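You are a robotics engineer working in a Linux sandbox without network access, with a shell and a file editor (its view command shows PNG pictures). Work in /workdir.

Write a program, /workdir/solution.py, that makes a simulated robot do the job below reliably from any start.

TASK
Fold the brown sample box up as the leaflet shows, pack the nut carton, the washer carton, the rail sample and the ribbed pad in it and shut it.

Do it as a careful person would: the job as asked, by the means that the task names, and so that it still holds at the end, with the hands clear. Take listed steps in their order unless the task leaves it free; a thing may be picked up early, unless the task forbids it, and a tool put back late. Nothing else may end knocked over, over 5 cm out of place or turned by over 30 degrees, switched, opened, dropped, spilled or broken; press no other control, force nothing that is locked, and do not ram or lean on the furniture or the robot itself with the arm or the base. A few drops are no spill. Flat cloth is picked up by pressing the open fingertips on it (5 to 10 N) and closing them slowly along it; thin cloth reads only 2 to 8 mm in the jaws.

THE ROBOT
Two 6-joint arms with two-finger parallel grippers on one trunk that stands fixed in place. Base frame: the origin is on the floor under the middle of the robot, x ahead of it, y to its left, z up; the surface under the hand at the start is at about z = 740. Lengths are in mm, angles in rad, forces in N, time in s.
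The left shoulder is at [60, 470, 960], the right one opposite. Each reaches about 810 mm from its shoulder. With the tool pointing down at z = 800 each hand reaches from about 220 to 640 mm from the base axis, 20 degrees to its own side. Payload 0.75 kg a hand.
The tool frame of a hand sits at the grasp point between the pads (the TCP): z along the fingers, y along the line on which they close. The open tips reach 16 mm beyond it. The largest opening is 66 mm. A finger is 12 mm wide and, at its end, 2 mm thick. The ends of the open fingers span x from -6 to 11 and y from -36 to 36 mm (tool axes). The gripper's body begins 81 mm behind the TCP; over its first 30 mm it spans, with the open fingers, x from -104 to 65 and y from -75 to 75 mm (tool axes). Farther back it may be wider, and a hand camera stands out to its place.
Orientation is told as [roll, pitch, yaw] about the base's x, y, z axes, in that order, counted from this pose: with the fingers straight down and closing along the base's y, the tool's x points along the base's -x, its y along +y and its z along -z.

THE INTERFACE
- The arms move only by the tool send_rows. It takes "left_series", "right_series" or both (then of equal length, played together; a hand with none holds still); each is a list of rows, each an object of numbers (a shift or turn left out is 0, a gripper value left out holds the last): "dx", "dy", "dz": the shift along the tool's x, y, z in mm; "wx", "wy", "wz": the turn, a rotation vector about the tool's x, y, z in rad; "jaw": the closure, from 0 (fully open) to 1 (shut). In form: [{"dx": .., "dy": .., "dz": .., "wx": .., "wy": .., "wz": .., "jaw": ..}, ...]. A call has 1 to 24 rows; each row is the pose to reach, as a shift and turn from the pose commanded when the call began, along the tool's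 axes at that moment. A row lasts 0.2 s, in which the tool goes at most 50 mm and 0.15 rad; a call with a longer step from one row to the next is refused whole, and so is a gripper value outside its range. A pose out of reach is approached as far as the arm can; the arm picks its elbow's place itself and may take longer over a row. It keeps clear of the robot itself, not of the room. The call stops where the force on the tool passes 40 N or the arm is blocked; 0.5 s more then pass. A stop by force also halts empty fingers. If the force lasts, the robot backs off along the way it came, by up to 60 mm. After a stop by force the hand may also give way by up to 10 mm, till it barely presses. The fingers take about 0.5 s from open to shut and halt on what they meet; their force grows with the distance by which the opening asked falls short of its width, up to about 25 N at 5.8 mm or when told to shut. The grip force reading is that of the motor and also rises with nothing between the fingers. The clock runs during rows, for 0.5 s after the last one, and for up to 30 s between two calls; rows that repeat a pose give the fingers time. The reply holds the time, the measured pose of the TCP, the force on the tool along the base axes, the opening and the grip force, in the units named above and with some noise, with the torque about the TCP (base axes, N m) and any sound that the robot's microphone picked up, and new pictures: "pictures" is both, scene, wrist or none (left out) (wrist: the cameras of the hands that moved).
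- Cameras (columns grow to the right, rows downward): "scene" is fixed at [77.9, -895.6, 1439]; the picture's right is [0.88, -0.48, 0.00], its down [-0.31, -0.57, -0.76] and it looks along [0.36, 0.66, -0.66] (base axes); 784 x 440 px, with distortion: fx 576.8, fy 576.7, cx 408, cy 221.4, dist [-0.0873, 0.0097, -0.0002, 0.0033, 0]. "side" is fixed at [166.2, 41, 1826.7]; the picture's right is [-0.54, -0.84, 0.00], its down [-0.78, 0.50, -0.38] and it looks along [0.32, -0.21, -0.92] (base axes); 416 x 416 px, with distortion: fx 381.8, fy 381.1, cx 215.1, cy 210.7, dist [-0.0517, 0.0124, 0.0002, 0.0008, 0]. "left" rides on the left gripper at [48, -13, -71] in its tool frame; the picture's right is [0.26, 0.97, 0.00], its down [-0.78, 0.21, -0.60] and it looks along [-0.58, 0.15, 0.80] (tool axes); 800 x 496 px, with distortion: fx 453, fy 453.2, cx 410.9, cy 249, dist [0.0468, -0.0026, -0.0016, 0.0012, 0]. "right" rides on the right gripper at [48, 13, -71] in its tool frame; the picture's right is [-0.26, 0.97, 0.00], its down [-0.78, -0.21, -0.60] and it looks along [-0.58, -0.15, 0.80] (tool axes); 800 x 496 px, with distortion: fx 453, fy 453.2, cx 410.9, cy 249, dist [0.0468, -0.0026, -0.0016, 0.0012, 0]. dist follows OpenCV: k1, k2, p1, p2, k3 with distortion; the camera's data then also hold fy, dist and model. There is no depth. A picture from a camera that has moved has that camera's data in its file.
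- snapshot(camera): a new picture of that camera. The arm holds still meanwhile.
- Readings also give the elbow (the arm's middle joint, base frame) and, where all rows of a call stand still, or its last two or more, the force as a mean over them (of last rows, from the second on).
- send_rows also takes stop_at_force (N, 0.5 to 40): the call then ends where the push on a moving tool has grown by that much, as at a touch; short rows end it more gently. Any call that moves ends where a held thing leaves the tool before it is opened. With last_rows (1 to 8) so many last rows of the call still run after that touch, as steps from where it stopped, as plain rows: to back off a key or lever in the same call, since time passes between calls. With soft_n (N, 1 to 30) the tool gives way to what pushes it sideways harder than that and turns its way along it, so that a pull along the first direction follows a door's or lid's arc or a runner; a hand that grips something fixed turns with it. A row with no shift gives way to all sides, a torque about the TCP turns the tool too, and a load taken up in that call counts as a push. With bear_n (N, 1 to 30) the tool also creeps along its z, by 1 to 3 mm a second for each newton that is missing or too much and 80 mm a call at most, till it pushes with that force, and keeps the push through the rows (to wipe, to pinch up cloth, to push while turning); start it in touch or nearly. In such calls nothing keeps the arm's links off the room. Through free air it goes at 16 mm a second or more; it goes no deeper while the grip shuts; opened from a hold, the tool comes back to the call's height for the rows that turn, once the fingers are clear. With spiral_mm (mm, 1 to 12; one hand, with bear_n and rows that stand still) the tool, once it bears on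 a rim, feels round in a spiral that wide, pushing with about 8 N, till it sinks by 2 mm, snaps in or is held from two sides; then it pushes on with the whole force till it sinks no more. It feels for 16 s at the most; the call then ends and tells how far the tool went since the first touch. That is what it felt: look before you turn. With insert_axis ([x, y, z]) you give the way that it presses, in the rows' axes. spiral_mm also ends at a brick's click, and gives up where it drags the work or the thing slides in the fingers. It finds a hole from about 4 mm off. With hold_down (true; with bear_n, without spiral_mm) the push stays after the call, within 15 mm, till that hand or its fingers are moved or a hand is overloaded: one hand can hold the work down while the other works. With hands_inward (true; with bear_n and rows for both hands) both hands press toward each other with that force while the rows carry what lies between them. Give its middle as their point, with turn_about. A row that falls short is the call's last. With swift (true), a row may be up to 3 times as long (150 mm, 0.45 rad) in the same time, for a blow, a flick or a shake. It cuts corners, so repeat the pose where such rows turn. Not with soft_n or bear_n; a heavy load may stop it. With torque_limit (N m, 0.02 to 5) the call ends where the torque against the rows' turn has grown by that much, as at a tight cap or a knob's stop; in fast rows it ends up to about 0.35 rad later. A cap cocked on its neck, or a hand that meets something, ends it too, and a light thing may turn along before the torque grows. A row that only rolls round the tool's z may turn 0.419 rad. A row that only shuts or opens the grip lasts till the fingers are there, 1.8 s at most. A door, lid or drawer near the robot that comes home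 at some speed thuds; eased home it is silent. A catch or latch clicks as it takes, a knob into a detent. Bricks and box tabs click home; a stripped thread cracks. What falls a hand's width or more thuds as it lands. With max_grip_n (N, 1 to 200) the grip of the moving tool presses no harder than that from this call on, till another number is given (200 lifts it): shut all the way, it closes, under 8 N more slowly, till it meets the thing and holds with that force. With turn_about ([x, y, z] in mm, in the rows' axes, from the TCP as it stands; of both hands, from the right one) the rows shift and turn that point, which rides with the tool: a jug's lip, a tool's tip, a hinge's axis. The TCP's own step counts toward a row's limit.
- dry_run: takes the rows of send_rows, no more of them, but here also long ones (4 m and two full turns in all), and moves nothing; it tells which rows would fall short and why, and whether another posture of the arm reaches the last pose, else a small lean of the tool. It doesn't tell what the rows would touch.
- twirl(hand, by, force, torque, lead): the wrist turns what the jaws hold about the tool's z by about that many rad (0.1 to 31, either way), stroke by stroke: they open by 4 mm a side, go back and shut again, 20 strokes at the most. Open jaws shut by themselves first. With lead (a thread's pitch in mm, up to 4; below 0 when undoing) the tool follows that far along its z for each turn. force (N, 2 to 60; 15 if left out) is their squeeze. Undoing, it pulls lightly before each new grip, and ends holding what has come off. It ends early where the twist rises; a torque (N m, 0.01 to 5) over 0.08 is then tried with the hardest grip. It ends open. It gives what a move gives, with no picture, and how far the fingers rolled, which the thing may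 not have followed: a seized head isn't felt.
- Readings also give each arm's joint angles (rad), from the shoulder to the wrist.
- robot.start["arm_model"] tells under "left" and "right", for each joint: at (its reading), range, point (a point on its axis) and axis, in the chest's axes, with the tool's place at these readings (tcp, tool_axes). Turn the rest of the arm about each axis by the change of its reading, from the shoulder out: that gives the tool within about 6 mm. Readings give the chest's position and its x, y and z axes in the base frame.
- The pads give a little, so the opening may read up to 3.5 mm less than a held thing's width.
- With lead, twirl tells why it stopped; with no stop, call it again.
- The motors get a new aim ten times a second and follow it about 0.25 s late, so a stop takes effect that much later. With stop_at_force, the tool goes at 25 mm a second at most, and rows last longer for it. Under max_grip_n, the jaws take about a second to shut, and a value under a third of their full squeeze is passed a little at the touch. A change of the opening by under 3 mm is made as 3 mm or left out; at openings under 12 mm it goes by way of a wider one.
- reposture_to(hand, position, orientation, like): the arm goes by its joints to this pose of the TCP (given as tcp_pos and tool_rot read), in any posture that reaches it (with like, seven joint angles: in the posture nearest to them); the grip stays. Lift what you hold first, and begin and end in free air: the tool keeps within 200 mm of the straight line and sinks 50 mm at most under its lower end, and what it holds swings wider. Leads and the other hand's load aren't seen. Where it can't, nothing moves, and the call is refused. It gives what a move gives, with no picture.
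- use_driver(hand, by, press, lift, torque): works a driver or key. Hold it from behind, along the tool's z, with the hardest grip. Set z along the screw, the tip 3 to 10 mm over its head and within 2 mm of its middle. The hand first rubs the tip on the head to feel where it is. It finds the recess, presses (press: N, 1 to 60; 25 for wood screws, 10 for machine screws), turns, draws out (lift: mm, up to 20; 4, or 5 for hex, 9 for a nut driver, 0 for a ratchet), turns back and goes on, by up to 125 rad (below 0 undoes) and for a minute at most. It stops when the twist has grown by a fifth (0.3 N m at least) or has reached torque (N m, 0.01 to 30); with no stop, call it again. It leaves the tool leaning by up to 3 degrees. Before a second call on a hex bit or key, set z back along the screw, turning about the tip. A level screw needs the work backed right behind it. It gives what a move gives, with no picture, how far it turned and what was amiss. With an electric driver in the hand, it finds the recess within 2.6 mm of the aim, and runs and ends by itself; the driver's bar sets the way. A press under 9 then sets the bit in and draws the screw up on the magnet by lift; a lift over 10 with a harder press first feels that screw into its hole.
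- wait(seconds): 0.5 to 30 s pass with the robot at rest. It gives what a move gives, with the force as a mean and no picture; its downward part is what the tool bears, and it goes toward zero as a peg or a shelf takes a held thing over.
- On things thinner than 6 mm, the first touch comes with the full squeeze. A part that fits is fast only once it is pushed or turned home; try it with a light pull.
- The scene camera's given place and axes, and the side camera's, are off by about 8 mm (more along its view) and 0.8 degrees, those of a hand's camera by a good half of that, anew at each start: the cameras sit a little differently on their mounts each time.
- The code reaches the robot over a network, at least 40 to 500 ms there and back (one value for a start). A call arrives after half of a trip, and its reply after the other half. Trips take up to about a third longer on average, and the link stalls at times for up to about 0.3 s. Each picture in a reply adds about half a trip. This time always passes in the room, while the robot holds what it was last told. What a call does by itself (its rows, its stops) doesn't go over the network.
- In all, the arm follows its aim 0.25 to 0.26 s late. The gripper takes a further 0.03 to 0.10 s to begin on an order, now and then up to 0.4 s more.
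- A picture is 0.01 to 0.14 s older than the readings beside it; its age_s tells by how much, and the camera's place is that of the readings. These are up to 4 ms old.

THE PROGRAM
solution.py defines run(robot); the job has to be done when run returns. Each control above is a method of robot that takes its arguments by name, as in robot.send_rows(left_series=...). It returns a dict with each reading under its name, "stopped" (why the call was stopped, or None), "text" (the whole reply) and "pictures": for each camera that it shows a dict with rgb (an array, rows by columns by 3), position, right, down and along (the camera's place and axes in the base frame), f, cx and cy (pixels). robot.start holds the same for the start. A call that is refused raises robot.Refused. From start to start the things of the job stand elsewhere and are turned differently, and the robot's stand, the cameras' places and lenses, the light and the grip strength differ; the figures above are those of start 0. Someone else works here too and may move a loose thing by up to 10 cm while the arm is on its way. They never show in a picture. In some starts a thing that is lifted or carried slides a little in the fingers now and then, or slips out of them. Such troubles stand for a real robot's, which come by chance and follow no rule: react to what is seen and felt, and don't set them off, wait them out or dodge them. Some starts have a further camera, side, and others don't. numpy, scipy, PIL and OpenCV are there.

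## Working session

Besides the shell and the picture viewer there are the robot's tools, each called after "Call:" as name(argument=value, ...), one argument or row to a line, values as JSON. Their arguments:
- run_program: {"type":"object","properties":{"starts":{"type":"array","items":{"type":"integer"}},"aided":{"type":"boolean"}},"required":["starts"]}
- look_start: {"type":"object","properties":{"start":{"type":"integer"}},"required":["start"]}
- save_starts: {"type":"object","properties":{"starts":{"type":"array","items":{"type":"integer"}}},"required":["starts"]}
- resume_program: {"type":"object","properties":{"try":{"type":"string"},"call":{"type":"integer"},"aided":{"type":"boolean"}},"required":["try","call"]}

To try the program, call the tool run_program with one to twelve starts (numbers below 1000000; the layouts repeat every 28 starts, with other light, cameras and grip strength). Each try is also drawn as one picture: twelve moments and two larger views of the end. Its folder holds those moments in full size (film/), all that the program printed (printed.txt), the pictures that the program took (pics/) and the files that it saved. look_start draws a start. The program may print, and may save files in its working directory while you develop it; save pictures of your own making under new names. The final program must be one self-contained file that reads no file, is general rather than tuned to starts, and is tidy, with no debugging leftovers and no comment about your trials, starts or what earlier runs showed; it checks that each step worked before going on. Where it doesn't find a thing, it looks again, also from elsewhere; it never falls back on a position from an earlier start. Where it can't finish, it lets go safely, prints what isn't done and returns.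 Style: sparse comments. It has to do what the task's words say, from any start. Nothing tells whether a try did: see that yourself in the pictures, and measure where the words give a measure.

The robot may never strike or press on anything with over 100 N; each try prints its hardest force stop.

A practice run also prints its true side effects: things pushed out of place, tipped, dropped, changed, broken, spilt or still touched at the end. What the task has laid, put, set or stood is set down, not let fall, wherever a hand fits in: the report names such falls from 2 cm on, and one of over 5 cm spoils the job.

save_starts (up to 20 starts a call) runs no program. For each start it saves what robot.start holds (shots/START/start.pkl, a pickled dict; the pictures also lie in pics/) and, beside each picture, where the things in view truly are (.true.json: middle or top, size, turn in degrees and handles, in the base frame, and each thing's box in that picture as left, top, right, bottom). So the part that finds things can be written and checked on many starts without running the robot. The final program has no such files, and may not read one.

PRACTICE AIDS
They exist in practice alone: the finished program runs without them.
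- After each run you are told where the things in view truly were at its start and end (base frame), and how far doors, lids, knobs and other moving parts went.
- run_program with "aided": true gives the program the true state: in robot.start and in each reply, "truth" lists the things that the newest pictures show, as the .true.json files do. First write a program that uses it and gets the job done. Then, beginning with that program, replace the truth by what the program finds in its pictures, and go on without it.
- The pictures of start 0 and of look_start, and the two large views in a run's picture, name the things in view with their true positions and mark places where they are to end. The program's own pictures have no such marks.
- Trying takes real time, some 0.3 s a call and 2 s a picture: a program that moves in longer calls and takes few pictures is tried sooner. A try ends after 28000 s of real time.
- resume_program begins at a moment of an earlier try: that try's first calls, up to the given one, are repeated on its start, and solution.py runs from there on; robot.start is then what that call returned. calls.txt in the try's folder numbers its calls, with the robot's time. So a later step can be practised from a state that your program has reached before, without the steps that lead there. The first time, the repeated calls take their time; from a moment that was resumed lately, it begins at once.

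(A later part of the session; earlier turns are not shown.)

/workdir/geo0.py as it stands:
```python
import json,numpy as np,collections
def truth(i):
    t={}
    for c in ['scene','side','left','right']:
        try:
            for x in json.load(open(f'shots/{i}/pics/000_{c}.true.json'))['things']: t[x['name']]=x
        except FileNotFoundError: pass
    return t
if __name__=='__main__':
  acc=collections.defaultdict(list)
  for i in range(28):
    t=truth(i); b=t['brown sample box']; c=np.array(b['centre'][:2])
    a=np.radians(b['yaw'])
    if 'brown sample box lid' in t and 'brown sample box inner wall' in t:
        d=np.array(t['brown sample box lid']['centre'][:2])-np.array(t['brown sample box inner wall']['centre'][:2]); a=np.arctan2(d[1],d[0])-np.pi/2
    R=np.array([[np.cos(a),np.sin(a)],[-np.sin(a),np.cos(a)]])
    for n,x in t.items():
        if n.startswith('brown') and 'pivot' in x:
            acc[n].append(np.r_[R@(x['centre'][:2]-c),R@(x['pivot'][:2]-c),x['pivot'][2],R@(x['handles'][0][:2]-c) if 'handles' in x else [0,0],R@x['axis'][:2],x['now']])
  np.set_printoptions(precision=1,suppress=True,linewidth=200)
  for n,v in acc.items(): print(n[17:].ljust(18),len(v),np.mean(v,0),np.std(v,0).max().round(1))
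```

```bash
cd /workdir; cat src/e_items.py src/f_job.py
```

```text
# ---------------------------------------------------------------- the samples

def purple(view):
    return (view.blue > 0.42) & (view.red > 0.15) & (view.light > -1.2)


def yellow(view):
    return (view.blue + 0.8 * abs(view.red - 0.35) < -0.3) & (view.light > -0.8)


def pale(view):
    return (abs(view.red - 0.2) < 0.2) & (abs(view.blue - 0.24) < 0.17) & (view.light > -0.15) & ~view.table


def black(view):
    return (view.light < -0.9) | (view.light < -0.3) & (view.red > 0.1) & (abs(view.blue - 0.3) < 0.17)


Item = namedtuple('Item', 'name size colour label')
ITEMS = (Item('nut carton', (62, 42, 19), purple, True), Item('washer carton', (62, 42, 19), yellow, True),
         Item('rail sample', (80, 20, 20), pale, False), Item('ribbed pad', (45, 45, 18), black, False))
Sighting = namedtuple('Sighting', 'frame size score')


def outline(size, margin=0):
    return rectangle(-size[0] / 2 - margin, size[0] / 2 + margin, -size[1] / 2 - margin, size[1] / 2 + margin)


def fit_block(view, own, size, centre):
    """Lay a block of that size over the pixels that have its colours."""
    place, axes = view.camera()
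    corners, rim = np.array(prism(outline(size), size[2])), np.array(prism(outline(size, 5), size[2]))
    distance = max((centre - place) @ axes[:, 2], 60)
    radius = int(norm(size) * view.lens['f'] / distance) + 10
    corner = view.project((centre - place) @ axes).astype(int) - radius
    own, clear, ground = (cv2.warpAffine(image.astype(np.float32), np.c_[np.eye(2), -corner], (2 * radius,) * 2)
                          for image in (own, view.clear, view.table | view.card))
    gap = int(4 * view.lens['f'] / distance) * 2 + 1
    own = cv2.morphologyEx(own, cv2.MORPH_CLOSE, cv2.getStructuringElement(cv2.MORPH_ELLIPSE, (gap, gap)))
    ground *= 1 - own

    def drawn(pose, points):
        mask = np.zeros(own.shape, np.float32)
        fill_hull(mask, view.project((Frame(*pose).point(points) - place) @ axes) - corner)
        return mask

    def score(pose):
        return np.vdot(0.5 * drawn(pose, corners[1::2]) + drawn(pose, corners), own - ground)

    pose = climb(score, max(([*centre[:2], yaw] for yaw in np.arange(12) * np.pi / 12), key=score), [10, 10, 0.25])
    top, ring = drawn(pose, corners[1::2]), drawn(pose, rim) - drawn(pose, corners)
    shown = np.vdot(top + ring, clear) / max((top + ring).sum(), 1)
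    filled = np.vdot(top, own) / max(np.vdot(top, clear), 1)
    apart = np.vdot(ring, ground) / max(np.vdot(ring, clear), 1)
    return Sighting(Frame(*pose), size, filled + apart + shown if min(shown, filled, apart + 0.1) > 0.7 else 0)


def sight_item(view, item, near=None, radius=0):
    """The best match for the item in a picture, within the radius of a place if one is given."""
    seed = (item.colour(view) & view.clear).astype(np.uint8)
    seed = cv2.morphologyEx(cv2.morphologyEx(seed, cv2.MORPH_OPEN, np.ones((2, 2))), cv2.MORPH_CLOSE, np.ones((7, 7)))
    own = (item.colour(view) | (pale(view) & item.label)) & view.clear
    _, _, stats, centres = cv2.connectedComponentsWithStats(seed)
    sightings = []
    for area, pixel in zip(stats[1:, cv2.CC_STAT_AREA], centres[1:]):
        centre = view.on_table(pixel, 14)
        if centre is None or not (170 < centre[0] < 840 and abs(centre[1]) < 660):
            continue
        area = area * (norm(centre - view.camera()[0]) / view.lens['f']) ** 2 / np.prod(item.size[:2])
        if 0.12 < area < 4 and (near is None or norm((centre - near)[:2]) < radius):
            sightings.append(fit_block(view, own, item.size, centre))
    return max((sighting for sighting in sightings if sighting.score), key=lambda s: s.score, default=None)


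Grasp = namedtuple('Grasp', 'tip axes strain')
GRIP_Z = 7.0


def choose_grasp(hand, sighting, lean, room):
    """Across the thing's width with the given lean if possible, else the least strained way to reach it."""
    length, width, height = sighting.size
    tip, grasps = sighting.frame.point((height - 19 + GRIP_Z) * Z), []
    skews = (0, 12, -12, 24, -24) + (36, -36) * (width < 30)
    for quarter in range(0, 4, 1 if length == width else 2):
        for skew in skews:
            for leaning in (lean, 0, 20, 30, 38):
                wanted = sighting.frame.axes @ turn(np.radians(90 * quarter + skew) * Z) @ tool(0, -leaning)
                if norm(hand.arm(tip, wanted)) > REACH + 40:
                    continue
                axes = hand.lean_in(tip, wanted)
                q, extra = hand.joints(tip, axes), np.degrees(norm(turn_vector(axes.T @ wanted)))
                if q[4] < 0.3 or abs(q[5]) > 2.75 or abs(q[3]) > 2.0 or abs(axes[2, 0]) > 0.66:
                    continue
                space = room[cells(tip + np.outer([-40, -32, 32, 40], axes[:, 1]))].min()
                strain = abs(skew) + 2 * extra + 0.5 * abs(leaning - lean)
                grasps.append((strain + 2 * max(8 - space, 0) + abs(q[5]) + abs(q[3]), Grasp(tip, axes, strain)))
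    if not grasps:
        raise Trouble(f'the {hand.name} hand cannot reach it')
    return min(grasps, key=lambda pair: pair[0])[1]


def distance_to(mask):
    """For each cell of the map, how far it is from the mask."""
    return cv2.distanceTransform((mask == 0).astype(np.uint8), cv2.DIST_L2, 5) * MAP_CELL


def edge_points(size):
    return np.array([(a * size[0] / 2, b * size[1] / 2, 0) for a in (-1, -0.5, 0, 0.5, 1) for b in (-1, 0, 1)])


# ---------------------------------------------------------------- the job

# Where both arms reach every crease, for a lid that points to the left.
WORK_POSE = (402.0, -45.0, np.radians(-8))
# Tip and leans for the right hand; the left one mirrors them.
SURVEY = (((400, -140, 280), (-80, 0, -20)), ((440, -350, 300), (0, 0, 0)), ((300, -330, 300), (0, 10, 0)),
          ((330, -130, 290), (0, 5, -10)), ((400, -260, 280), (90, 0, -10)), ((470, -300, 250), (150, -20, -5)))
# Views of the blank in the box frame, for the hand at its front wall and the hand at its lid.
FORE_VIEWS = (((30, -150, 150), (90, 0, 10)), ((40, -20, 110), (90, 8, -25)), ((-60, -130, 130), (0, 0, -15)),
              ((0, -40, 140), (-90, 0, -25)))
AFT_VIEWS = (((0, 250, 150), (90, 0, 25)), ((40, 170, 130), (80, 0, 35)), ((-60, 220, 130), (0, 0, 25)),
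             ((0, 260, 160), (-90, 0, 10)))
FRONT_VIEW = Way((30, -150, 150), tool(90, 0, 10), OPEN, NO_FORCE, 0)
EAR_VIEW = Way((0, 150, 150), tool(90, 0, 25), OPEN, NO_FORCE, 0)
LID_VIEW = Way((0, 250, 150), tool(90, 0, 25), OPEN, NO_FORCE, 0)
TRIES = 4


def arc(hinge, out, angle, radius, push=0.0, squeeze=0.0):
    """The waypoint on a panel's outer face, pushing it round its hinge and squeezing it toward the hinge."""
    along, round_ = heading(angle, out, Z), heading(angle + 90, out, Z)
    return Way(hinge + HINGE_Z * (Z - round_) + radius * along, force=push * round_ - squeeze * along)


def lid_way(wall, lid, radius, push=1.0):
    """The waypoint on the lid's outside; under a low lid the finger meets it at its far edge."""
    hinge, slope = PANELS['back wall'].hinge + WALL * heading(wall, V, Z), wall + lid
    if slope >= 45:
        return arc(hinge, V, slope, radius, push)
    way = arc(hinge, V, slope, LID, push)
    return way._replace(at=way.at - (LID - radius) * heading(45, V, Z))


def corner_way(lid, flap, push):
    """One finger on the lid and the other on its flap."""
    upper = lid_way(90, lid, 123).at
    hinge = PANELS['back wall'].hinge + WALL * Z + LID * heading(90 + lid, V, Z)
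    span = upper - arc(hinge, V, 90 + lid + flap, 24).at
    return Way(upper, tool(0, 0, -np.degrees(np.arctan2(span[2], span[1]))), norm(span), (0, push, -0.5), 1)


class Job:
    """The fore hand works on the front wall's side of the box, the aft hand on the lid's side."""

    def __init__(self, robot):
        self.arms = Arms(robot)
        self.calibration = Calibration(self.arms.hands)
        self.box = self.fore = self.aft = None
        self.angles = dict.fromkeys(PANELS, 0.0)
        self.free = np.zeros(MAP_X.shape, bool)
        self.places, self.packed = {}, []

    def move(self, paths, **options):
        self.arms.move(self.box, paths, **options)

    def rise(self, hand, height):
        """Let off the force and go straight up, if the hand is lower."""
        at = TABLE.local(hand.aim[0])
        self.arms.move(TABLE, {hand: [Way(force=NO_FORCE, finger=0), Way((*at[:2], max(at[2], height)))]}, step=20)

    # ------------------------------------------------------------ finding the things

    def survey(self, shift=(0, 0, 0)):
        views = []
        for hand in self.arms.hands:
            self.rise(hand, 240)
        for at, leans in SURVEY:
            paths = {hand: [Way(np.add(at, shift) * [1, hand.side, 1], Frame(flip=hand.side).tool(tool(*leans)), OPEN)]
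                     for hand in self.arms.hands}
            self.arms.move(TABLE, paths, step=40, hold=1)
            views += [self.arms.view(hand) for hand in self.arms.hands]
        return views

    def calibrate(self, views):
        """Refine the calibration and the pose of the blank; tells whether both hands saw it."""
        calibration, known = self.calibration, len(self.calibration.sightings)
        self.box = find_blank(views)
        calibration.frames.append(self.box)
        for spans in ((60, 40, 25, 12, 6, 4), (24, 12, 6, 3), (8, 4, 3)):
            del calibration.sightings[known:]
            good = {view.hand for view in views if calibration.add_blank(view, spans)}
            self.box = calibration.solve()
        return len(good) == 2

    def find_things(self):
        for shift in ((0, 0, 0), (40, -30, 30), (-30, -10, 40)):
            views = self.survey(shift)
            for view in views:
                self.calibration.add_fingers(view)
            if not self.calibrate(views):
                continue
            self.fore, self.aft = (self.arms.right, self.arms.left)[::self.box.flip]
            self.free |= sum(view.top_down(view.table) > 0.9 for view in views) > 0
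            for item in ITEMS:
                self.note_item(item, views)
            if len(self.places) == len(ITEMS):
                break
        if self.fore is None:
            raise Trouble('the flat box was not found')

    def note_item(self, item, views, near=None, radius=0):
        sightings = [s for s in (sight_item(view, item, near, radius) for view in views) if s]
        if sightings:
            self.set_place(item, max(sightings, key=lambda s: s.score))
        return bool(sightings)

    def set_place(self, item, sighting):
        if item in self.places:
            old = self.places[item]
            self.free |= footprint(old.frame, [outline(old.size, 12)]) > 0
        self.places[item] = sighting

    def room(self, item):
        """How far each cell of the table is from everything but this item and the flat box."""
        own = self.places[item]
        taken = ~(self.free | (blank_print(self.box) | footprint(own.frame, [outline(own.size, 14)]) > 0))
        taken = cv2.morphologyEx(taken.astype(np.uint8), cv2.MORPH_OPEN, np.ones((3, 3)))
        for other, place in self.places.items():
            if other != item:
                taken |= footprint(place.frame, [outline(place.size)])
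        return distance_to(taken)

    def look(self, hand, way, unknown=()):
        """Measure the box's pose and hinge angles from about this waypoint."""
        for shift in ((0, 0, 0), (-40, 0, 50), (30, 0, 100)):
            self.move({hand: [way._replace(at=np.add(way.at, shift))]}, hold=1)
            state = locate_box(self.arms.view(hand), self.box, self.angles, unknown)
            if state:
                self.box, self.angles = state
                return
        raise Trouble('the box is not where it was')

    # ------------------------------------------------------------ handling the samples

    def hand_for(self, item):
        return self.arms.left if self.places[item].frame.pose[1] > 0 else self.arms.right

    def packing_lean(self, hand):
        return 20 if hand is self.aft else 5

    def grasp_for(self, item):
        hand = self.hand_for(item)
        return choose_grasp(hand, self.places[item], self.packing_lean(hand), self.room(item))

    def travel(self, hand, at, axes, height, **options):
        """Go to a point given in the base frame, at no less than that height."""
        here, there = TABLE.local(hand.aim[0]), TABLE.local(at)
        ways = [Way((*here[:2], max(here[2], height)), finger=0), Way((*there[:2], max(there[2], height)), axes), Way(there)]
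        self.arms.move(TABLE, {hand: ways}, **options)

    def search(self, item):
        """Look for an item that is not where it was: from above that place first, then all over the table."""
        hand, near = self.hand_for(item), self.places[item].frame.origin if item in self.places else None
        outward = unit((near - hand.shoulder) * [1, 1, 0])
        for swing in (0, 0.9):
            facing = turn((np.arctan2(outward[1], outward[0]) + swing * hand.side) * Z)
            self.travel(hand, near - 110 * facing[:, 0] + 250 * Z, facing @ tool(0), 250, hold=1)
            if self.note_item(item, [self.arms.view(hand)], near, 220):
                return
        if not any(self.note_item(item, self.survey(shift)) for shift in ((0, 0, 0), (40, -30, 30))):
            raise Trouble(f'the {item.name} was not found')

    def approach(self, item):
        """Hover over the item till two looks agree on where it lies; gives the hand and the grasp."""
        for _ in range(2 * TRIES):
            hand, grasp, before = self.hand_for(item), self.grasp_for(item), self.places[item].frame
            height = 230 if self.angles['back wall'] > 10 and norm(hand.aim[0] - grasp.tip) > 160 else 90
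            self.arms.move(TABLE, {hand: [Way(width=OPEN)]})
            self.travel(hand, grasp.tip + grasp.axes @ [30, 0, -110], grasp.axes, height, hold=1)
            if not self.note_item(item, [self.arms.view(hand)], before.origin, 130):
                self.search(item)
                continue
            change = before.gap(self.places[item].frame)
            if norm(change[:2]) > 20 or abs(wrap(change[2], np.pi / 2)) > 0.3:
                continue
            grasp, before = self.grasp_for(item), self.places[item].frame
            if norm(turn_vector(grasp.axes.T @ hand.aim[1])) > 0.4:
                continue
            self.arms.move(TABLE, {hand: [Way(TABLE.local(grasp.tip + grasp.axes @ [18, 0, -45]), grasp.axes)]}, step=15, hold=1)
            if self.note_item(item, [self.arms.view(hand)], before.origin, 40):
                change = before.gap(self.places[item].frame)
                if norm(change[:2]) < 6 and abs(wrap(change[2], np.pi / 2)) < 0.15:
                    return hand, grasp._replace(tip=grasp.tip + [*change[:2], 0])
        raise Trouble(f'the {item.name} could not be approached')

    def grip(self, hand, item, grasp):
        at, width = TABLE.local(grasp.tip), self.places[item].size[1]
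        self.arms.move(TABLE, {hand: [Way(at + 22 * Z), Way(at)]}, step=6, hold=1)
        self.arms.move(TABLE, {hand: [Way(width=width - 9)]}, hold=4)
        self.check_held(hand, item)
        self.arms.move(TABLE, {hand: [Way(at + 38 * Z)]}, step=10, carrying=True)
        self.check_held(hand, item)

    def check_held(self, hand, item):
        if not -5 < hand.opening - self.places[item].size[1] < 16:
            raise Trouble(f'the {item.name} is not in the fingers')

    def set_down(self, hand, item, frame, at):
        """Lower the held item till it rests on the point, let go and draw back."""
        at = np.add(at, (self.places[item].size[2] - 19 + GRIP_Z) * Z)
        self.arms.move(frame, {hand: [Way(at + 12 * Z)]}, step=12, carrying=True)
        self.arms.move(frame, {hand: [Way(at), Way(force=-2 * Z)]}, step=4, hold=1)
        self.arms.move(frame, {hand: [Way(width=min(hand.opening + 10, OPEN))]}, hold=3)
        self.arms.move(frame, {hand: [Way(at + 25 * Z, force=NO_FORCE), Way(at + 70 * Z)]}, step=10)

    def work_frame(self):
        x, y, yaw = WORK_POSE
        return Frame(x, y * self.box.flip, yaw * self.box.flip, self.box.flip)

    def slide_frames(self):
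        gap = self.box.gap(self.work_frame())
        return [self.box.moved(t * gap) for t in np.linspace(0, 1, 9)]

    def box_distance(self):
        """How far each cell of the table is from the box and from its way to the working place."""
        return distance_to(sum(map(blank_print, self.slide_frames())))

    def needs_parking(self, item):
        place = self.places[item]
        in_the_way = self.box_distance()[cells(place.frame.point(edge_points(place.size)))].min() < 26
        return in_the_way or self.grasp_for(item).strain > 5

    def parking(self, hand, item, grasp):
        """A free spot near by, clear of the box and easy to reach, and the turn that goes with it."""
        place, room, box = self.places[item], self.room(item), self.box_distance()
        spots = np.stack([MAP_X, MAP_Y, np.full_like(MAP_X, TABLE_Z)], -1)[::2, ::2].reshape(-1, 3)
        reach = norm((spots - hand.shoulder)[:, :2], axis=1)
        spots = spots[(reach > 300) & (reach < 560) & (spots[:, 1] * hand.side < -60)]
        options = []
        for swing in np.radians([0, 30, -30, 60, -60, 90, -90]):
            body = cells(spots[:, None] + edge_points(place.size) @ (turn(swing * Z) @ place.frame.axes).T)
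            fingers = cells(spots[:, None] + np.outer([-42, 42], turn(swing * Z) @ grasp.axes[:, 1]))
            slack = np.min([room[body].min(1) - 16, box[body].min(1) - 34, room[fingers].min(1) - 8], 0)
            merit = np.minimum(slack, 12) - 0.04 * norm(spots - place.frame.origin, axis=1) - 2 * abs(swing)
            options += [(merit[k], slack[k], spots[k], swing) for k in np.argsort(-merit)[:12]]
        for _, slack, spot, swing in sorted(options, key=lambda option: -option[0]):
            q = hand.joints(spot, turn(swing * Z) @ grasp.axes)
            if slack > -10 and q[4] > 0.2 and abs(q[5]) < 2.8 and abs(q[5] - hand.joints(*grasp[:2])[5]) < 2.5:
                return spot, swing
        raise Trouble(f'there is no free spot for the {item.name}')

    def park(self, hand, item, grasp):
        spot, swing = self.parking(hand, item, grasp)
        place = self.places[item]
        self.grip(hand, item, grasp)
        self.set_place(item, place._replace(frame=Frame(*spot[:2], place.frame.pose[2] + swing)))
        self.travel(hand, spot + hand.aim[0][2] * Z - TABLE_Z * Z, turn(swing * Z) @ grasp.axes, 0, step=20, carrying=True)
        self.set_down(hand, item, TABLE, TABLE.local(spot))

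    def clear_way(self):
        """Set the samples that lie in the box's way, or are hard to reach, on a better spot."""
        for item in ITEMS:
            if item in self.places and self.needs_parking(item):
                for _ in range(TRIES):
                    hand, grasp = self.approach(item)
                    if not self.needs_parking(item):
                        break
                    self.park(hand, item, grasp)
                self.rise(hand, 150)

    def slot(self, hand, item):
        """Where the item goes in the box: the cartons in the row on their own side, the rail between them."""
        row = 1 if self.box.flip > 0 else -1
        u, v = {'nut carton': (45, 27 * row), 'washer carton': (-45, 27 * row),
                'rail sample': (0, 12 * row), 'ribbed pad': (-42, -33 * row)}[item.name]
        return np.array([u, v + 2, CARD])

    def pack(self, item):
        for _ in range(TRIES):
            hand, grasp = self.approach(item)
            if grasp.strain <= 5:
                break
            self.park(hand, item, grasp)
        else:
            raise Trouble(f'the {item.name} cannot be gripped squarely')
        sign, slot = 1 if hand is self.aft else -1, self.slot(hand, item)
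        axes = tool(-90 * sign, 0, sign * self.packing_lean(hand))
        self.grip(hand, item, grasp)
        self.travel(hand, self.box.point(slot + 85 * Z), self.box.tool(axes), 225 if hand is self.aft else 88, step=25, carrying=True)
        self.check_held(hand, item)
        self.set_down(hand, item, self.box, slot)
        self.set_place(item, self.places[item]._replace(frame=Frame(*self.box.point(slot)[:2], self.box.pose[2] + np.pi / 2)))
        self.move({hand: [Way(slot + 30 * axes[:, 0] + 110 * Z, width=OPEN)]}, hold=1)
        if not self.note_item(item, [self.arms.view(hand)], self.box.origin, 110):
            raise Trouble(f'the {item.name} is not in the box')
        self.packed.append(item)
        if hand is self.aft:
            self.move({hand: [Way((0, 20, 225)), Way((-30, 330, 225))]})
        self.look(self.fore, FRONT_VIEW)

    # ------------------------------------------------------------ bringing the blank within reach

    def drag(self):
        """Slide the blank to the working place under the fingertips of both hands."""
        frames, press = self.slide_frames(), 14.0
        edge = max(MAP_X[self.free.sum(1) > 60].min() + 45, 285)
        spots = {self.fore: [(u, v) for v in (-152, -100, -55, 0) for u in (0, 55, -55)],
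                 self.aft: [(u, v) for v in (245, 220, 195, 165) for u in (0, 40, 70, -60)]}
        down, touch, slide, up = {}, {}, {}, {}
        for hand, sign in ((self.fore, -1), (self.aft, 1)):
            axes = tool(90, 0, 15 * sign)
            spot = max(((u, v, CARD) for u, v in spots[hand]),
                       key=lambda p: min(frames[0].point(p)[0], frames[-1].point(p)[0], edge))
            track = np.array([TABLE.local(frame.point(spot)) for frame in frames])
            pulls = 0.35 * press * unit(np.gradient(track, axis=0)) - press * Z
            self.rise(hand, 90)
            down[hand] = [Way(np.add(spot, 90 * Z), axes, 20, NO_FORCE, 0), Way(np.add(spot, 10 * Z))]
            touch[hand] = [Way(spot), Way(force=-press * Z)]
            slide[hand] = [Way(p, frame.tool(axes), force=pull) for p, frame, pull in zip(track, frames, pulls)]
            up[hand] = [Way(force=-press * Z), Way(force=NO_FORCE), Way(track[-1] + 15 * Z)]
        self.move(down)
        self.move(touch, step=4, hold=1)
        self.arms.move(TABLE, slide, step=40, hold=2)
        self.arms.move(TABLE, up, step=8)
        self.free |= blank_print(self.box) * (MAP_X > edge - 45) > 0
        self.box = frames[-1]

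    def view_blank(self, count):
        views = []
        for hand in self.arms.hands:
            self.rise(hand, 90)
        for (fore_at, fore_leans), (aft_at, aft_leans) in zip(FORE_VIEWS[:count], AFT_VIEWS):
            self.move({self.fore: [Way(fore_at, tool(*fore_leans), OPEN)],
                       self.aft: [Way(aft_at, tool(*aft_leans), OPEN)]}, hold=1)
            views += [self.arms.view(hand) for hand in self.arms.hands]
        if not self.calibrate(views):
            self.calibrate(self.survey())

    def place_blank(self):
        for _ in range(6):
            gap = self.box.gap(self.work_frame())
            if norm(gap[:2]) < 9 and abs(gap[2]) < 0.045:
                break
            self.clear_way()
            self.drag()
            self.view_blank(1)
        gap = self.box.gap(self.work_frame())
        if norm(gap[:2]) > 25 or abs(gap[2]) > 0.12:
            raise Trouble('the flat box could not be brought within reach')
        self.clear_way()
        self.view_blank(4)
```

```bash
cd /workdir; cat src/g_fold.py src/z_dev.py src/zz_exp.py; cat out.sh
```

```text
    # ------------------------------------------------------------ folding

    def hold(self, hand, u, v, axes, width, force=24.0):
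        """Press the box down on the table."""
        self.move({hand: [Way((u, v, 90), axes, width, NO_FORCE, 0), Way((u, v, 10))]})
        self.move({hand: [Way((u, v, CARD)), Way(force=-force * Z)]}, step=3)

    def bracing(self, hand, push):
        """The waypoint at which a holding hand adds that push to its pressing."""
        return Way(force=hand.force[2] * Z + push)

    def lift(self, hand, hinge, out, length, axes, finger, top=60):
        """Raise a flat panel by pressing a finger's pad against its cut edge."""
        holder, edge = hand.mate, hinge + length * out
        self.move({hand: [Way(edge + 6 * out + 75 * Z, axes, OPEN, NO_FORCE, finger), Way(edge + 6 * out + 10 * Z)]})
        self.move({hand: [Way(edge + 4 * out), Way(force=-3 * Z)]}, step=3)
        self.move({hand: [Way(edge, force=-10 * out - 2 * Z)], holder: [self.bracing(holder, 5 * out)]}, step=2)
        self.move({hand: [arc(hinge, out, a, length, min(a / 10, 2), 10) for a in np.linspace(5, top, 8)]}, step=length / 12)
        self.move({hand: [Way(edge + 7 * out + 0.85 * length * np.sin(np.radians(top)) * Z, force=NO_FORCE)],
                   holder: [self.bracing(holder, 0)]}, step=8)
        self.rise(hand, 70)

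    def bend(self, hand, hinge, out, length, axes, width, finger, angle, seconds):
        """Reach under a raised panel and push it past its place, since the card springs back."""
        under = [hinge + a * out + z * Z for a, z in ((length + 7, 0.62 * length), (length + 7, 7.5), (length - 2, 7.5),
                                                      (0.78 * length, 0.33 * length), (0.49 * length, 0.58 * length))]
        radius = 0.74 * length
        self.move({hand: [Way(under[0] + 50 * Z, axes, width, NO_FORCE, finger), Way(under[0])]})
        self.move({hand: [Way(at) for at in under[1:]]}, step=6)
        self.move({hand: [arc(hinge, out, a, radius, 3) for a in np.linspace(65, angle, 7)]}, step=6)
        if seconds:
            self.arms.wait(seconds)
        ways = [arc(hinge, out, a, radius) for a in np.linspace(angle - 10, 0.5 * angle - 8, 4)]
        self.move({hand: ways + [Way(hinge + 0.75 * length * out + 78 * Z)]}, step=10)

    def fold(self, hand, name, view, raise_it, bend_it, angle, least):
        """Lift and bend a panel till it stays at the least angle asked for."""
        bent = False
        for _ in range(2 * TRIES):
            now = self.angles[name]
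            if now >= least:
                return
            if now < 17:
                raise_it()
            else:
                angle = min(angle + (least + 3 - now) / 0.6, angle + 14, 170) if bent else angle
                bend_it(angle)
                bent = True
            self.look(hand, view, [name])
        raise Trouble(f'the {name if isinstance(name, str) else name[0]} does not stay up')

    def hold_floor(self, hand):
        """Hold the floor with one hand, after the other has made way."""
        sign = 1 if hand is self.aft else -1
        for each in self.arms.hands:
            self.rise(each, 90)
        self.move({self.fore: [FRONT_VIEW], self.aft: [LID_VIEW]})
        self.hold(hand, 0, 22 * sign, tool(90, 0, 32 * sign), 20)

    def fold_sides(self):
        self.hold_floor(self.aft)
        self.look(self.fore, FRONT_VIEW, [('side', 1), ('side', -1)])
        for s in (1, -1):
            hinge, axes = PANELS['side', s].hinge, tool(90, 6 * s, -22)
            self.fold(self.fore, ('side', s), FRONT_VIEW,
                      lambda: self.lift(self.fore, hinge - 5 * V, s * U, 48.6, axes, -s),
                      lambda angle: self.bend(self.fore, hinge - 40 * V, s * U, 48.6, axes, OPEN, -s, angle, 15), 153, 83)

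    def push_ear(self, hand, s, end):
        corner, axes = np.array([100 * s, 73.3 * end, 0]), tool(90, 3 * s, 30 * end)

        def way(angle, push=0.0, radius=42, height=13):
            along, round_ = heading(angle, end * V, -s * U), heading(angle + 90, end * V, -s * U)
            at = corner + radius * along + height * Z - 4 * abs(np.sin(np.radians(angle))) * round_
            return Way(at, axes, OPEN, push * round_, -s)

        self.move({hand: [way(-40, 0, 47, 80), way(-40, 0, 47)]})
        self.move({hand: [way(a, min(a / 40, 3)) for a in np.linspace(0, 135 if end < 0 else 128, 10)]}, step=7)
        self.arms.wait(8)
        self.move({hand: [way(90), way(50), way(50, 0, 50, 75)]}, step=12)
        # Turning the ear in bends its side outward a little.
        self.move({hand: [Way((125 * s, 40 * end, 75)), Way((125 * s, 40 * end, 30))]})
        self.move({hand: [Way((96 * s, 40 * end, 30), force=-2 * s * U)]}, step=5)
        self.move({hand: [Way((115 * s, 40 * end, 30), force=NO_FORCE), Way((115 * s, 40 * end, 80))]}, step=8)

    def fold_ears(self):
        for hand, end, kind, view in ((self.fore, -1, 'front ear', FRONT_VIEW), (self.aft, 1, 'back ear', EAR_VIEW)):
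            if not hand.mate.force.any():
                self.hold_floor(hand.mate)
                self.look(hand, view)
            for s in (-1, 1):
                for _ in range(TRIES):
                    if self.angles[kind, s] > 45:
                        break
                    self.push_ear(hand, s, end)
                    self.look(hand, view, [(kind, s)])
                if self.angles[kind, s] <= 45:
                    raise Trouble(f'a {kind} does not stay in')

    def raise_front(self):
        """Stand the front panel up, crease its top and let it spring back."""
        hand, holder, hinge = self.fore, self.aft, PANELS['front wall'].hinge
        top = hinge + WALL * Z
        self.move({hand: [Way((0, -186, 80), tool(0, 0, -12), OPEN, NO_FORCE, -1), Way((0, -183, 30))]})
        self.move({hand: [Way((0, -186, 6), tool(0, 0, -45)), Way((0, -180, 2)), Way((0, -163, 3))]}, step=8)
        steps = ((10, 86), (25, 85), (40, 84), (55, 76), (70, 72), (80, 72), (90, 72))
        self.move({hand: [arc(hinge, -V, a, r, 2) for a, r in steps], holder: [self.bracing(holder, -2 * V)]}, step=7)
        steps = ((92, 6, 3), (110, 8, 3), (135, 8, 2))
        self.move({hand: [arc(top, -V, a, 23, *f) for a, *f in steps], holder: [self.bracing(holder, -5 * V)]}, step=3)
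        self.move({hand: [arc(top, -V, a, 24, 7) for a in (160, 185)], holder: [self.bracing(holder, 0)]}, step=3)
        self.move({hand: [arc(top, -V, 205, 26, 10)._replace(axes=tool(0, 0, -25))]}, step=3)
        self.arms.wait(5)
        ways = [arc(top, -V, a, 25) for a in (180, 150, 120)]
        ways += [arc(hinge, -V, a, r)._replace(axes=tool(0, 0, -45)) for a, r in ((80, 68), (60, 62), (35, 55))]
        self.move({hand: ways}, step=8)

    def roll_front(self):
        """Roll the inner wall over the ears between the two fingers, and pinch till its tabs click."""
        hand, holder, hinge = self.fore, self.aft, PANELS['front wall'].hinge
        steps = ((35, 42, 45, 0), (55, 42, 46, 3), (65, 42, 48, 3), (76, 41, 50, 3), (87, 40, 50, 3))
        self.move({hand: [arc(hinge, -V, a, r, push)._replace(axes=tool(0, 0, -lean)) for a, r, lean, push in steps],
                   holder: [self.bracing(holder, -2 * V)]}, step=5)
        steps = ((38, 46, 46, 2, 0), (30, 28, 44, 1, 2), (21, 14, 38, 1, 3), (14, 4, 30, 1, 2))
        for z, lean, width, push, press in steps:
            self.move({hand: [Way((0, -79, z), tool(0, 0, -lean), width, (0, push, -press))]}, step=4, twist=0.07)
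        self.move({hand: [Way((0, -78, 11), tool(0), 24, NO_FORCE)]}, step=4, twist=0.07)
        clicks = self.arms.clicks
        self.move({hand: [Way((0, -72, 12), width=10, finger=0), Way(width=0)], holder: [self.bracing(holder, 0)]},
                  step=5, hold=3)
        self.arms.wait(5)
        for lean in (-8, 6, -12):
            if self.arms.clicks >= clicks + 2:
                break
            self.move({hand: [Way((0, -73, 15), tool(0, 0, lean), force=3 * Z)]}, step=5, twist=0.05, hold=3)
            self.move({hand: [Way((0, -73, 12), tool(0), force=NO_FORCE)]}, step=5, twist=0.05, hold=3)
        self.move({hand: [Way(width=30)]}, hold=2)
        self.rise(hand, 95)

    def fold_front(self):
        hand, view = self.fore, FRONT_VIEW._replace(at=(30, -190, 150))
        self.hold_floor(self.aft)
        self.look(hand, view)
        for _ in range(2 * TRIES):
            if self.angles['front wall'] > 82:
                return
            if self.angles['front wall'] < 20 and self.angles['inner wall'] < 8:
                self.lift(hand, -126.1 * V, -V, 50, tool(0, 0, -12), -1, 46)
                self.look(hand, view, ['inner wall'])
                continue
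            if self.angles['front wall'] < 20:
                self.move({self.aft: [Way(force=NO_FORCE), Way((0, 22, 12)), Way((0, 35, 12), tool(90, 0, 35)),
                                      Way((0, 35, CARD)), Way(force=-26 * Z)]}, step=4)
                self.raise_front()
            else:
                self.move({hand: [Way((0, -150, 90), tool(0, 0, -45), OPEN, NO_FORCE, -1), Way((0, -130, 25))]})
            self.roll_front()
            self.angles.update({'front wall': 90, 'wall top': 80, 'inner wall': 99})
            self.look(hand, FRONT_VIEW, ['front wall'])
        raise Trouble('the front wall does not latch')

    def crease_lid(self):
        """Turn the wings and the flap in while the table still backs the lid."""
        hand = self.aft
        for each in self.arms.hands:
            self.rise(each, 90)
        self.move({hand: [LID_VIEW._replace(at=(0, 290, 150))], self.fore: [Way((0, 0, 130), tool(90, 0, -20), 40)]})
        self.hold(self.fore, 0, 154, tool(90, 0, -36), 40)
        self.look(hand, LID_VIEW, [('wing', 1), ('wing', -1), 'flap'])
        for s in (1, -1):
            hinge, axes = PANELS['wing', s].hinge, tool(90, 3 * s, 24)
            self.fold(hand, ('wing', s), LID_VIEW,
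                      lambda: self.lift(hand, hinge + 195 * V, s * U, 39.6, axes, -s),
                      lambda angle: self.bend(hand, hinge + 218 * V, s * U, 39.6, axes, OPEN, -s, angle, 8), 155, 88)
        # A flap that is bent only part way presses on the front wall, and that keeps the lid shut.
        hinge = PANELS['flap'].hinge
        self.fold(hand, 'flap', LID_VIEW, lambda: self.lift(hand, hinge, V, 39.3, tool(0, 0, 8), 1),
                  lambda angle: self.bend(hand, hinge, V, 39.3, tool(0, 0, 22), 30, 1, angle, 0), 115, 52)

    def raise_lid(self):
        """Lift the flat lid by the flap's fold, far enough to get a finger under it."""
        hand, holder, hinge = self.aft, self.fore, PANELS['lid'].hinge
        self.move({hand: [Way((0, 320, 90), tool(0, 0, 38), OPEN, NO_FORCE, 1), Way((0, 300, 50))]})
        self.move({hand: [Way((0, 280, 10)), Way((0, 276, 0)), Way(force=-2 * Z)]}, step=8)
        self.move({hand: [Way((0, 269, 0), force=(0, -8, -1))], holder: [self.bracing(holder, 4 * V)]}, step=3)
        steps = ((2, 8), (8, 8), (16, 7), (24, 6), (32, 5))
        self.move({hand: [arc(hinge, V, a, 144, 1, squeeze)._replace(axes=tool(0, 0, 38 + 0.3 * a))
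                          for a, squeeze in steps]}, step=7)
        self.move({hand: [Way((0, 275, 70), force=NO_FORCE), Way((0, 300, 110))], holder: [self.bracing(holder, 0)]}, step=8)

    def fold_back(self):
        hand, view = self.aft, LID_VIEW._replace(at=(0, 270, 170))
        for _ in range(TRIES):
            for each in self.arms.hands:
                self.rise(each, 100)
            self.move({self.fore: [Way((0, 0, 130), tool(90, 0, -15)), Way((0, -10, 130), tool(-90, 0, -15))]})
            self.hold(self.fore, 0, -15, tool(-90, 0, -15), 50)
            self.look(hand, view, ['lid'])
            for _ in range(TRIES):
                if self.angles['lid'] + self.angles['back wall'] > 6:
                    break
                self.raise_lid()
                self.look(hand, view, ['lid'])
            self.move({hand: [Way((0, 310, 110), tool(0, 0, 45), OPEN, NO_FORCE, 1), Way((0, 290, 30))]})
            self.move({hand: [Way((0, 270, 5)), Way((0, 248, 8))]}, step=8)
            self.move({hand: [lid_way(wall, 17, 120) for wall in (14, 30, 45, 60, 75, 85, 90)]}, step=10)
            self.move({hand: [lid_way(75, 10, 120, 0), lid_way(60, 0, 120, 0), Way((0, 235, 195)), Way((0, 330, 225))]}, step=12)
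            self.rise(self.fore, 100)
            self.angles.update({'back wall': 45, 'lid': 4})
            self.look(self.fore, FRONT_VIEW, ['back wall'])
            if self.angles['back wall'] > 28:
                return
        raise Trouble('the back wall does not stay up')

    def shut(self):
        fore, aft = self.fore, self.aft

        def behind(wall, lid, radius):
            return lid_way(wall, lid, radius)._replace(axes=tool(90, 0, 55 - 0.15 * max(lid - 10, 0)))

        self.look(fore, FRONT_VIEW)
        start = lid_way(self.angles['back wall'] - 8, self.angles['lid'], 122, 0).at
        self.move({aft: [Way((0, 330, 225), tool(90, 0, 55), 50, NO_FORCE, 0), Way(start + 70 * V + 40 * Z), Way(start)],
                   fore: [Way((0, -70, 110), tool(-90, 0, -35), 60, NO_FORCE, 0), Way((0, -70, 57))]})
        self.move({fore: [Way((0, -70, 51), force=-12 * Z)]}, step=3)
        self.move({aft: [behind(50, 8, 122), behind(70, 10, 122), behind(85, 12, 110), behind(90, 30, 85)]}, step=10)
        self.move({aft: [behind(90, 42, 70), behind(90, 54, 60)]}, step=6)
        self.move({fore: [Way(force=NO_FORCE), Way((0, -85, 62)), Way((0, -130, 95)),
                          Way((0, -130, 150), tool(0, 0, -10), 42, finger=1)]})
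        self.move({aft: [behind(90, 58, 60)]}, step=8)
        self.move({fore: [corner_way(50, 62, 0), corner_way(60, 62, 0)]}, step=6)
        self.move({aft: [Way((0, 40, 100), force=NO_FORCE), Way((0, 100, 70), tool(90, 0, 35)), Way((0, 100, 38))]})
        self.move({aft: [Way((0, 81, 38), force=-V)]}, step=4)
        for lid, flap, push in ((63, 80, 1), (66, 95, 2), (70, 105, 2.5), (75, 105, 2.5), (79, 102, 2.5)):
            self.move({fore: [corner_way(lid, flap, push)], aft: [Way(force=-(push + 0.5) * V)]}, step=3, twist=0.07)
        self.move({fore: [Way((0, -44, 74), tool(0, 0, -12), 48, -Z)], aft: [Way(force=-V)]}, step=10)
        self.move({fore: [Way((0, -46, 51), force=-5 * Z)]}, step=4)
        self.arms.wait(10)
        self.move({aft: [Way((0, 100, 45), force=NO_FORCE), Way((0, 250, 150))]}, step=15)
        self.rise(fore, 110)
        self.angles.update({'back wall': 88, 'lid': 92, 'flap': 88})
        self.look(fore, FRONT_VIEW, ['lid'])


# ================================================================ DEV
import pickle, sys, traceback, time
np.set_printoptions(precision=1, suppress=True, linewidth=200)
LOG = open('out.txt', 'w')
def say(*a): print(*a, file=LOG, flush=True)
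NAMES = {'left side': ('side', -1), 'right side': ('side', 1), 'left front ear': ('front ear', -1), 'right front ear': ('front ear', 1),
         'left back ear': ('back ear', -1), 'right back ear': ('back ear', 1), 'left lid wing': ('wing', -1), 'right lid wing': ('wing', 1), 'lid flap': 'flap'}
def caller():
    out = []
    for f in traceback.extract_stack():
        if f.name not in ('move', 'send', 'call', 'caller', 'view', 'run', 'wait', '<module>', '<listcomp>', 'spy_view', 'wrapper') and f.filename == caller.__code__.co_filename: out.append(f'{f.name}:{f.lineno}')
    return out[-1] if out else '-'
class Spy:
    def __init__(s, robot): s.robot = robot; s.start = robot.start; s.log = []; s.ang = {}; s.things = {}; s.job = None; s.views = []; s.t = 0; s.note(robot.start)
    def note(s, r):
        t = r.get('truth'); o = []
        for x in (t['things'] if isinstance(t, dict) else t or []):
            n = x['name'][17:]; old = s.things.get(x['name']); s.things[x['name']] = x
            if 'now' in x:
                if abs(x['now'] - s.ang.get(n, 0)) > 1.5: o.append(f"{n}={x['now']:.0f}"); s.ang[n] = x['now']
            elif x['name'] in ('brown sample box', 'nut carton', 'washer carton', 'rail sample', 'ribbed pad', 'leaflet'):
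                k = f"{x['name'].split()[-1 if x['name'][0] == 'b' else 0]} {[int(c) for c in x['centre']]} {x.get('yaw', 0):.0f}/{x.get('tilt')}"
                if k != s.ang.get(x['name']): o.append(k); s.ang[x['name']] = k
        if o: say('      truth', ', '.join(o))
    def __getattr__(s, name):
        def call(**k):
            r = getattr(s.robot, name)(**k); s.t = r.get('time_s', s.t)
            d = {a: b for a, b in r.items() if a != 'pictures'}; d['call'] = name; d['pictures'] = {c: {a: b for a, b in p.items() if a != 'rgb'} for c, p in r.get('pictures', {}).items()}
            if s.job: d['sent'] = {h.name: h.sent for h in s.job.arms.hands}; d['slack'] = {h.name: h.slack for h in s.job.arms.hands}
            s.log.append(d)
            for l in r['text'].split('\n'):
                if l and not re.match(r'(stop|time_s|left_|right_|chest |taken|\w+ joints allow)', l): say('   !', l[:200])
            if r.get('stopped'): say('   STOP', r['stopped'][:100])
            s.note(r); return r
        return call
def spy_on(robot):
    spy = Spy(robot); move, view = Arms.move, Arms.view
    def wrapper(arms, frame, paths, **k):
        try: move(arms, frame, paths, **k)
        finally:
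            o = []
            for h in paths:
                p, R = h.tip(); o.append(f"{h.name[0]} {frame.local(h.aim[0] + h.aim[1][:, 1] * h.finger * h.width / 2).round()} lag {(p - h.aim[0]) @ frame.axes} w{h.opening}")
                if spy.log: spy.log[-1].setdefault('qerr', {})[h.name] = (h.joints(p, R) - h.joints(*h.aim), h.joints(*h.aim), h.slack, h.force, h.lag(h.links(h.joints(*h.aim))[0][3]))
            say(f'#{len(spy.log)} {caller()} t={spy.t}', ' | '.join(o))
    def spy_view(arms, hand):
        v = view(arms, hand); j = spy.job; v.n = len(spy.log)
        spy.views.append(dict(n=v.n, hand=hand.name, opening=hand.opening, offsets=hand.offsets, mount_error=hand.mount_error, green=hand.green, box=j.box and (*j.box.pose, j.box.flip), angles=dict(j.angles), things=dict(spy.things), by=caller()))
        return v
    Arms.move, Arms.view = wrapper, spy_view
    return spy
def report(job):
    say('CAL box', job.box.pose[:2], np.degrees(job.box.pose[2]).round(1), job.box.flip, 'sightings', len(job.calibration.sightings), 'mounts', len(job.calibration.mounts))
    for h in job.arms.hands: say('   ', h.name, h.offsets.round(3).tolist(), h.mount_error[:3], np.degrees(h.mount_error[3:]))
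def run(robot):
    spy = spy_on(robot); job = spy.job = Job(spy)
    try: experiment(job, spy)
    except Exception: say(traceback.format_exc())
    finally: pickle.dump(dict(log=spy.log, views=spy.views, final={h.name: (h.offsets, h.mount_error) for h in job.arms.hands}), open('log.pkl', 'wb'))
def experiment(job, spy):
    look = job.look
    def wrapper(hand, way, unknown=()):
        look(hand, way, unknown); T = {NAMES.get(k[17:], k[17:]): v.get('now') for k, v in spy.things.items()}; fl = lambda n: (n[0], n[1] * job.box.flip) if isinstance(n, tuple) else n
        say('LOOK', len(spy.log), job.box.pose[:2], np.degrees(job.box.pose[2]).round(1), ' '.join(f"{''.join(map(str, n))}={a:.0f}/{T.get(fl(n)) or 0:.0f}{'?' * (n in unknown)}" for n, a in job.angles.items() if n in unknown or abs(a - (T.get(fl(n)) or a)) > 3.5))
    job.look = wrapper
    job.find_things(); report(job); say({i.name: s.frame.pose[:2].round() for i, s in job.places.items()})
    job.place_blank(); report(job)
    for step in (job.fold_sides, job.fold_ears, job.fold_front, job.crease_lid, job.fold_back): say('STEP', step.__name__); step()
    for item in ITEMS: say('STEP', item.name); job.pack(item)
    say('STEP shut'); job.shut()
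for d in $(ls -d /workdir/runs/* | tail -${1:-1}); do echo "== $d"; grep -v -E "${2:-^XXX}" $d/out.txt | cut -c1-${3:-220}; done
```

```bash
cd /workdir; cat fake2.py fakephys.py; time python3 fake2.py 29 c 2>&1 | tail -30
```

```text
import sys,os,pickle,numpy as np,cv2,col
from geo0 import truth
from fitout import boxpose
os.chdir('/workdir'); G={'__name__':'x'}; exec(compile(open('solution.py').read(),'solution.py','exec'),G); globals().update({k:v for k,v in G.items() if k[0]!='_'})
SIZES={'nut carton':((62,42,19),(110,70,160)),'washer carton':((62,42,19),(220,190,40)),'rail sample':((80,20,20),(190,195,195)),'ribbed pad':((45,45,18),(25,25,27))}
INV={v:k for k,v in NAMES.items()}
class Fake:
    def __init__(s,st):
        s.start=pickle.load(open(f'shots/{st}/start.pkl','rb')); s.H={n:Hand(n,s.start) for n in ('left','right')}; s.r=dict(s.start,pictures={},text='',stopped=None); s.t=0
        x,y,a=boxpose(st); s.box=Frame(x,y,wrap(a,np.pi),1 if np.cos(a)>0 else -1); s.ang={}; t=truth(st)
        s.items={n:Frame(*t[n]['centre'][:2],np.radians(t[n]['yaw'])) for n in SIZES}; s.held={}; s.res={}; s.z={n:0 for n in SIZES}
        s.shapes={n:Shape([prism(rectangle(-a/2,a/2,-b/2,b/2),c)]) for n,((a,b,c),_) in SIZES.items()}
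        s.leaf=t.get('leaflet')
    def send_rows(s,**k):
        r=dict(s.r); tracks={}
        for n,h in s.H.items():
            if n+'_series' not in k: continue
            a=np.array([[0]*7]+[[w[x] for x in ROW_KEYS] for w in k[n+'_series']],float); Q=Rotation.from_rotvec(a[:,3:6]); p,R=h.sent
            assert len(a)<=25 and norm(np.diff(a[:,:3],axis=0),axis=1).max()<=50 and (Q[:-1].inv()*Q[1:]).magnitude().max()<=.15 and 0<=a[:,6].min() and a[:,6].max()<=1
            qs=np.array([h.inverse(p+R@x[:3],R@turn(x[3:6])) for x in a]); jump=abs(np.diff(qs,axis=0)).max()
            if jump>.4 or qs[:,4].min()<.15: print('   wrist',n,G['caller'](),jump.round(2),qs[:,4].min().round(2))
            p,R=h.sent=p+R@a[-1,:3],R@turn(a[-1,3:6]); tip,ax=s.job_hand(n).aim if s.final else (p+R@TIP,R)
            w=66*(1-a[-1,6])
            for m,f in s.items.items():
                if norm(f.origin[:2]-tip[:2])<15 and tip[2]<760+s.z[m] and w<SIZES[m][0][1] and n not in s.held: s.held[n]=(m,ax.T@(f.origin+s.z[m]*Z-tip),ax.T@f.axes)
            if n in s.held:
                m,d,A=s.held[n]; o=tip+ax@d; A=ax@A; s.items[m]=Frame(o[0],o[1],np.arctan2(A[1,0],A[0,0])); s.z[m]=max(o[2]-740,0)
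                if w>SIZES[m][0][1]: del s.held[n]
                else: w=SIZES[m][0][1]-1
            q=h.inverse(p,R)+s.job_hand(n).lag(p-200*R[:,2]); p,R=h.forward(q)
            r[n+'_tcp_pos']=p; r[n+'_tool_rot']=Rotation.from_matrix(R@tool(0)).as_euler('xyz'); r[n+'_gripper_width']=w; h.read(r)
        s.t+=.2*len(a)+.5; r['time_s']=round(s.t,1); s.r=r; return r
    final=False
    def job_hand(s,n): return getattr(s.job.arms,n)
    def wait(s,seconds): s.t+=seconds; return s.r
    def snapshot(s,camera):
        h=s.H[camera]; pic=dict(s.start['pictures'][camera]); c,a=h.camera(h.inverse(*h.reading),np.zeros(6),np.zeros(6)); pic.update(position=c,right=a[:,0],down=a[:,1],along=a[:,2])
        v=View.__new__(View); v.lens=pic; v.size=(496,800); v.hand=h; v.opening=h.opening; im=np.zeros((496,800,3),np.uint8)+np.uint8([88,110,87])
        im[BOX.silhouette(v,in_camera((c,a),s.box,panel_poses(s.ang)))>0]=(185,160,125)
        for n,f in s.items.items(): im[s.shapes[n].silhouette(v,in_camera((c,a),f,(np.eye(3)[None],s.z[n]*Z[None])))>0]=SIZES[n][1]
        im[FINGERS.silhouette(v,v.fingers(np.zeros(6)))>0]=(35,36,39); pic['rgb']=im
        return dict(pictures={camera:pic},text='',stopped=None)
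def check(fk,arms,rows):
    B=col.box(fk.box.origin,fk.box.axes*[1,1,1],{INV.get(k,k):v for k,v in fk.ang.items()}); res={}
    def put(d,pre,lim):
        for k,v in d.items():
            k=pre+(k if isinstance(k,str) else '/'.join(k))
            if v<lim: res[k]=min(v,res.get(k,99))
    n=max([len(r) for r in rows.values()])
    for i in sorted(set(list(range(0,n,2))+[n-1])):
        H={}
        for h in arms.hands:
            p,R,w=rows[h][min(i,len(rows[h])-1)] if h in rows else (*h.aim,h.width); q=h.joints(p,R); H[h]=col.hand(h.name,p-R@TIP,R,w,h.links(q)[0][2])
            if h in rows and i<len(rows[h]):
                t=h.name[0]+':'; put(col.dist(H[h],[(col.PLAT,np.zeros(3),np.eye(3))]),t,15); put(col.low(H[h][2:]),t+'low ',25); put(col.dist(H[h][2:],B),t,8)
                if p[2]>740+60: put(col.dist(H[h][:2],B[1:]),t,6)
        put(col.dist(*H.values()),'LR:',20)
    if res: print(G['caller'](),' '.join(f'{k}={v:.0f}' for k,v in sorted(res.items(),key=lambda x:x[1])[:5]))
if __name__=='__main__':
    fk=Fake(int(sys.argv[1])); rows={}; joints=Hand.joints; plan=Hand.plan; mv=Arms.move; init=Job.__init__
    def plan2(h,*a):
        log=[]; links=h.links; old=Hand.lean_in
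        def spy(s,p,R): R=old(s,p,R); log.append((p,R)); return R
        Hand.lean_in=spy
        try: out=plan(h,*a)
        finally: Hand.lean_in=old
        rows[h]=[(*h.forward(h.inverse(p,R)),66*(1-j)) for p,R,j in out]; k=[]
        for p,R,w in rows[h]:
            j=min(range(len(log)),key=lambda j:norm(log[j][0]-p-R@TIP)+50*norm(log[j][1]-R)); k.append((*log[j],w))
        rows[h]=k; return out
    def mv2(arms,*a,**k):
        rows.clear(); mv(arms,*a,**k)
        if len(sys.argv)>2: check(fk,arms,rows)
    def init2(j,r): init(j,r); fk.job=j
    if len(sys.argv)>2: Hand.plan=plan2
    Arms.move=mv2; Job.__init__=init2
    exec(open('fakephys.py').read())
    G['run'](fk); G['LOG'].close(); o=open('out.txt').read(); print(o[o.index('Traceback'):] if 'Traceback' in o else '\n'.join(l for l in o.split('\n') if l[:1] not in '# '), 'time',fk.t)
def after(name,fn):
    if not hasattr(Job,name): return
    old=getattr(Job,name)
    def wrapper(j,*a,**k): r=old(j,*a,**k); fn(j,*a,**k); return r
    setattr(Job,name,wrapper)
after('drag',lambda j:setattr(fk,'box',j.box))
def name_of(hinge,out):
    if abs(out[0]): return ('wing' if hinge[1]>100 else 'side',int(out[0]))
    return 'flap' if out[1]>0 else 'inner wall'
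after('lift',lambda j,h,hinge,out,*a:fk.ang.update({name_of(hinge,out):28 if out[1]>=0 else 15}))
after('bend',lambda j,h,hinge,out,*a:fk.ang.update({name_of(hinge,out):91 if out[0] else 62}))
after('push_ear',lambda j,h,s,e:fk.ang.update({('front ear' if e<0 else 'back ear',s):72}))
after('raise_front',lambda j:fk.ang.update({'front wall':90,'wall top':80,'inner wall':99,('front ear',1):90,('front ear',-1):90}))
after('raise_lid',lambda j:fk.ang.update({'lid':12}))
_lw=G['lid_way']
def lid_way(a,c,*r):
    if (a,c)==(60,0): fk.ang.update({'back wall':45,'lid':4})
    if c==58: fk.ang.update({'back wall':88,'lid':92,'flap':88})
    return _lw(a,c,*r)
G['lid_way']=lid_way
lift:1138 LR:stalk/finger+=16
lift:1135 r:rail/platform=10
lift:1136 r:rail/platform=11
lift:1137 r:rail/platform=14
lift:1139 r:rail/platform=13
rise:837 r:rail/platform=13
bend:1148 r:rail/platform=8
bend:1149 r:rail/platform=5
Traceback (most recent call last):
  File "solution.py", line 1420, in run
    try: experiment(job, spy)
         ~~~~~~~~~~^^^^^^^^^^
  File "solution.py", line 1431, in experiment
    for step in (job.fold_sides, job.fold_ears, job.fold_front, job.crease_lid, job.fold_back): say('STEP', step.__name__); step()
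                                                                                                                            ~~~~^^
  File "solution.py", line 1218, in fold_ears
    raise Trouble(f'a {kind} does not stay in')
x.Trouble: a front ear does not stay in

 time 313.9
real	0m10.654s
user	0m10.623s
sys	0m0.164s
```

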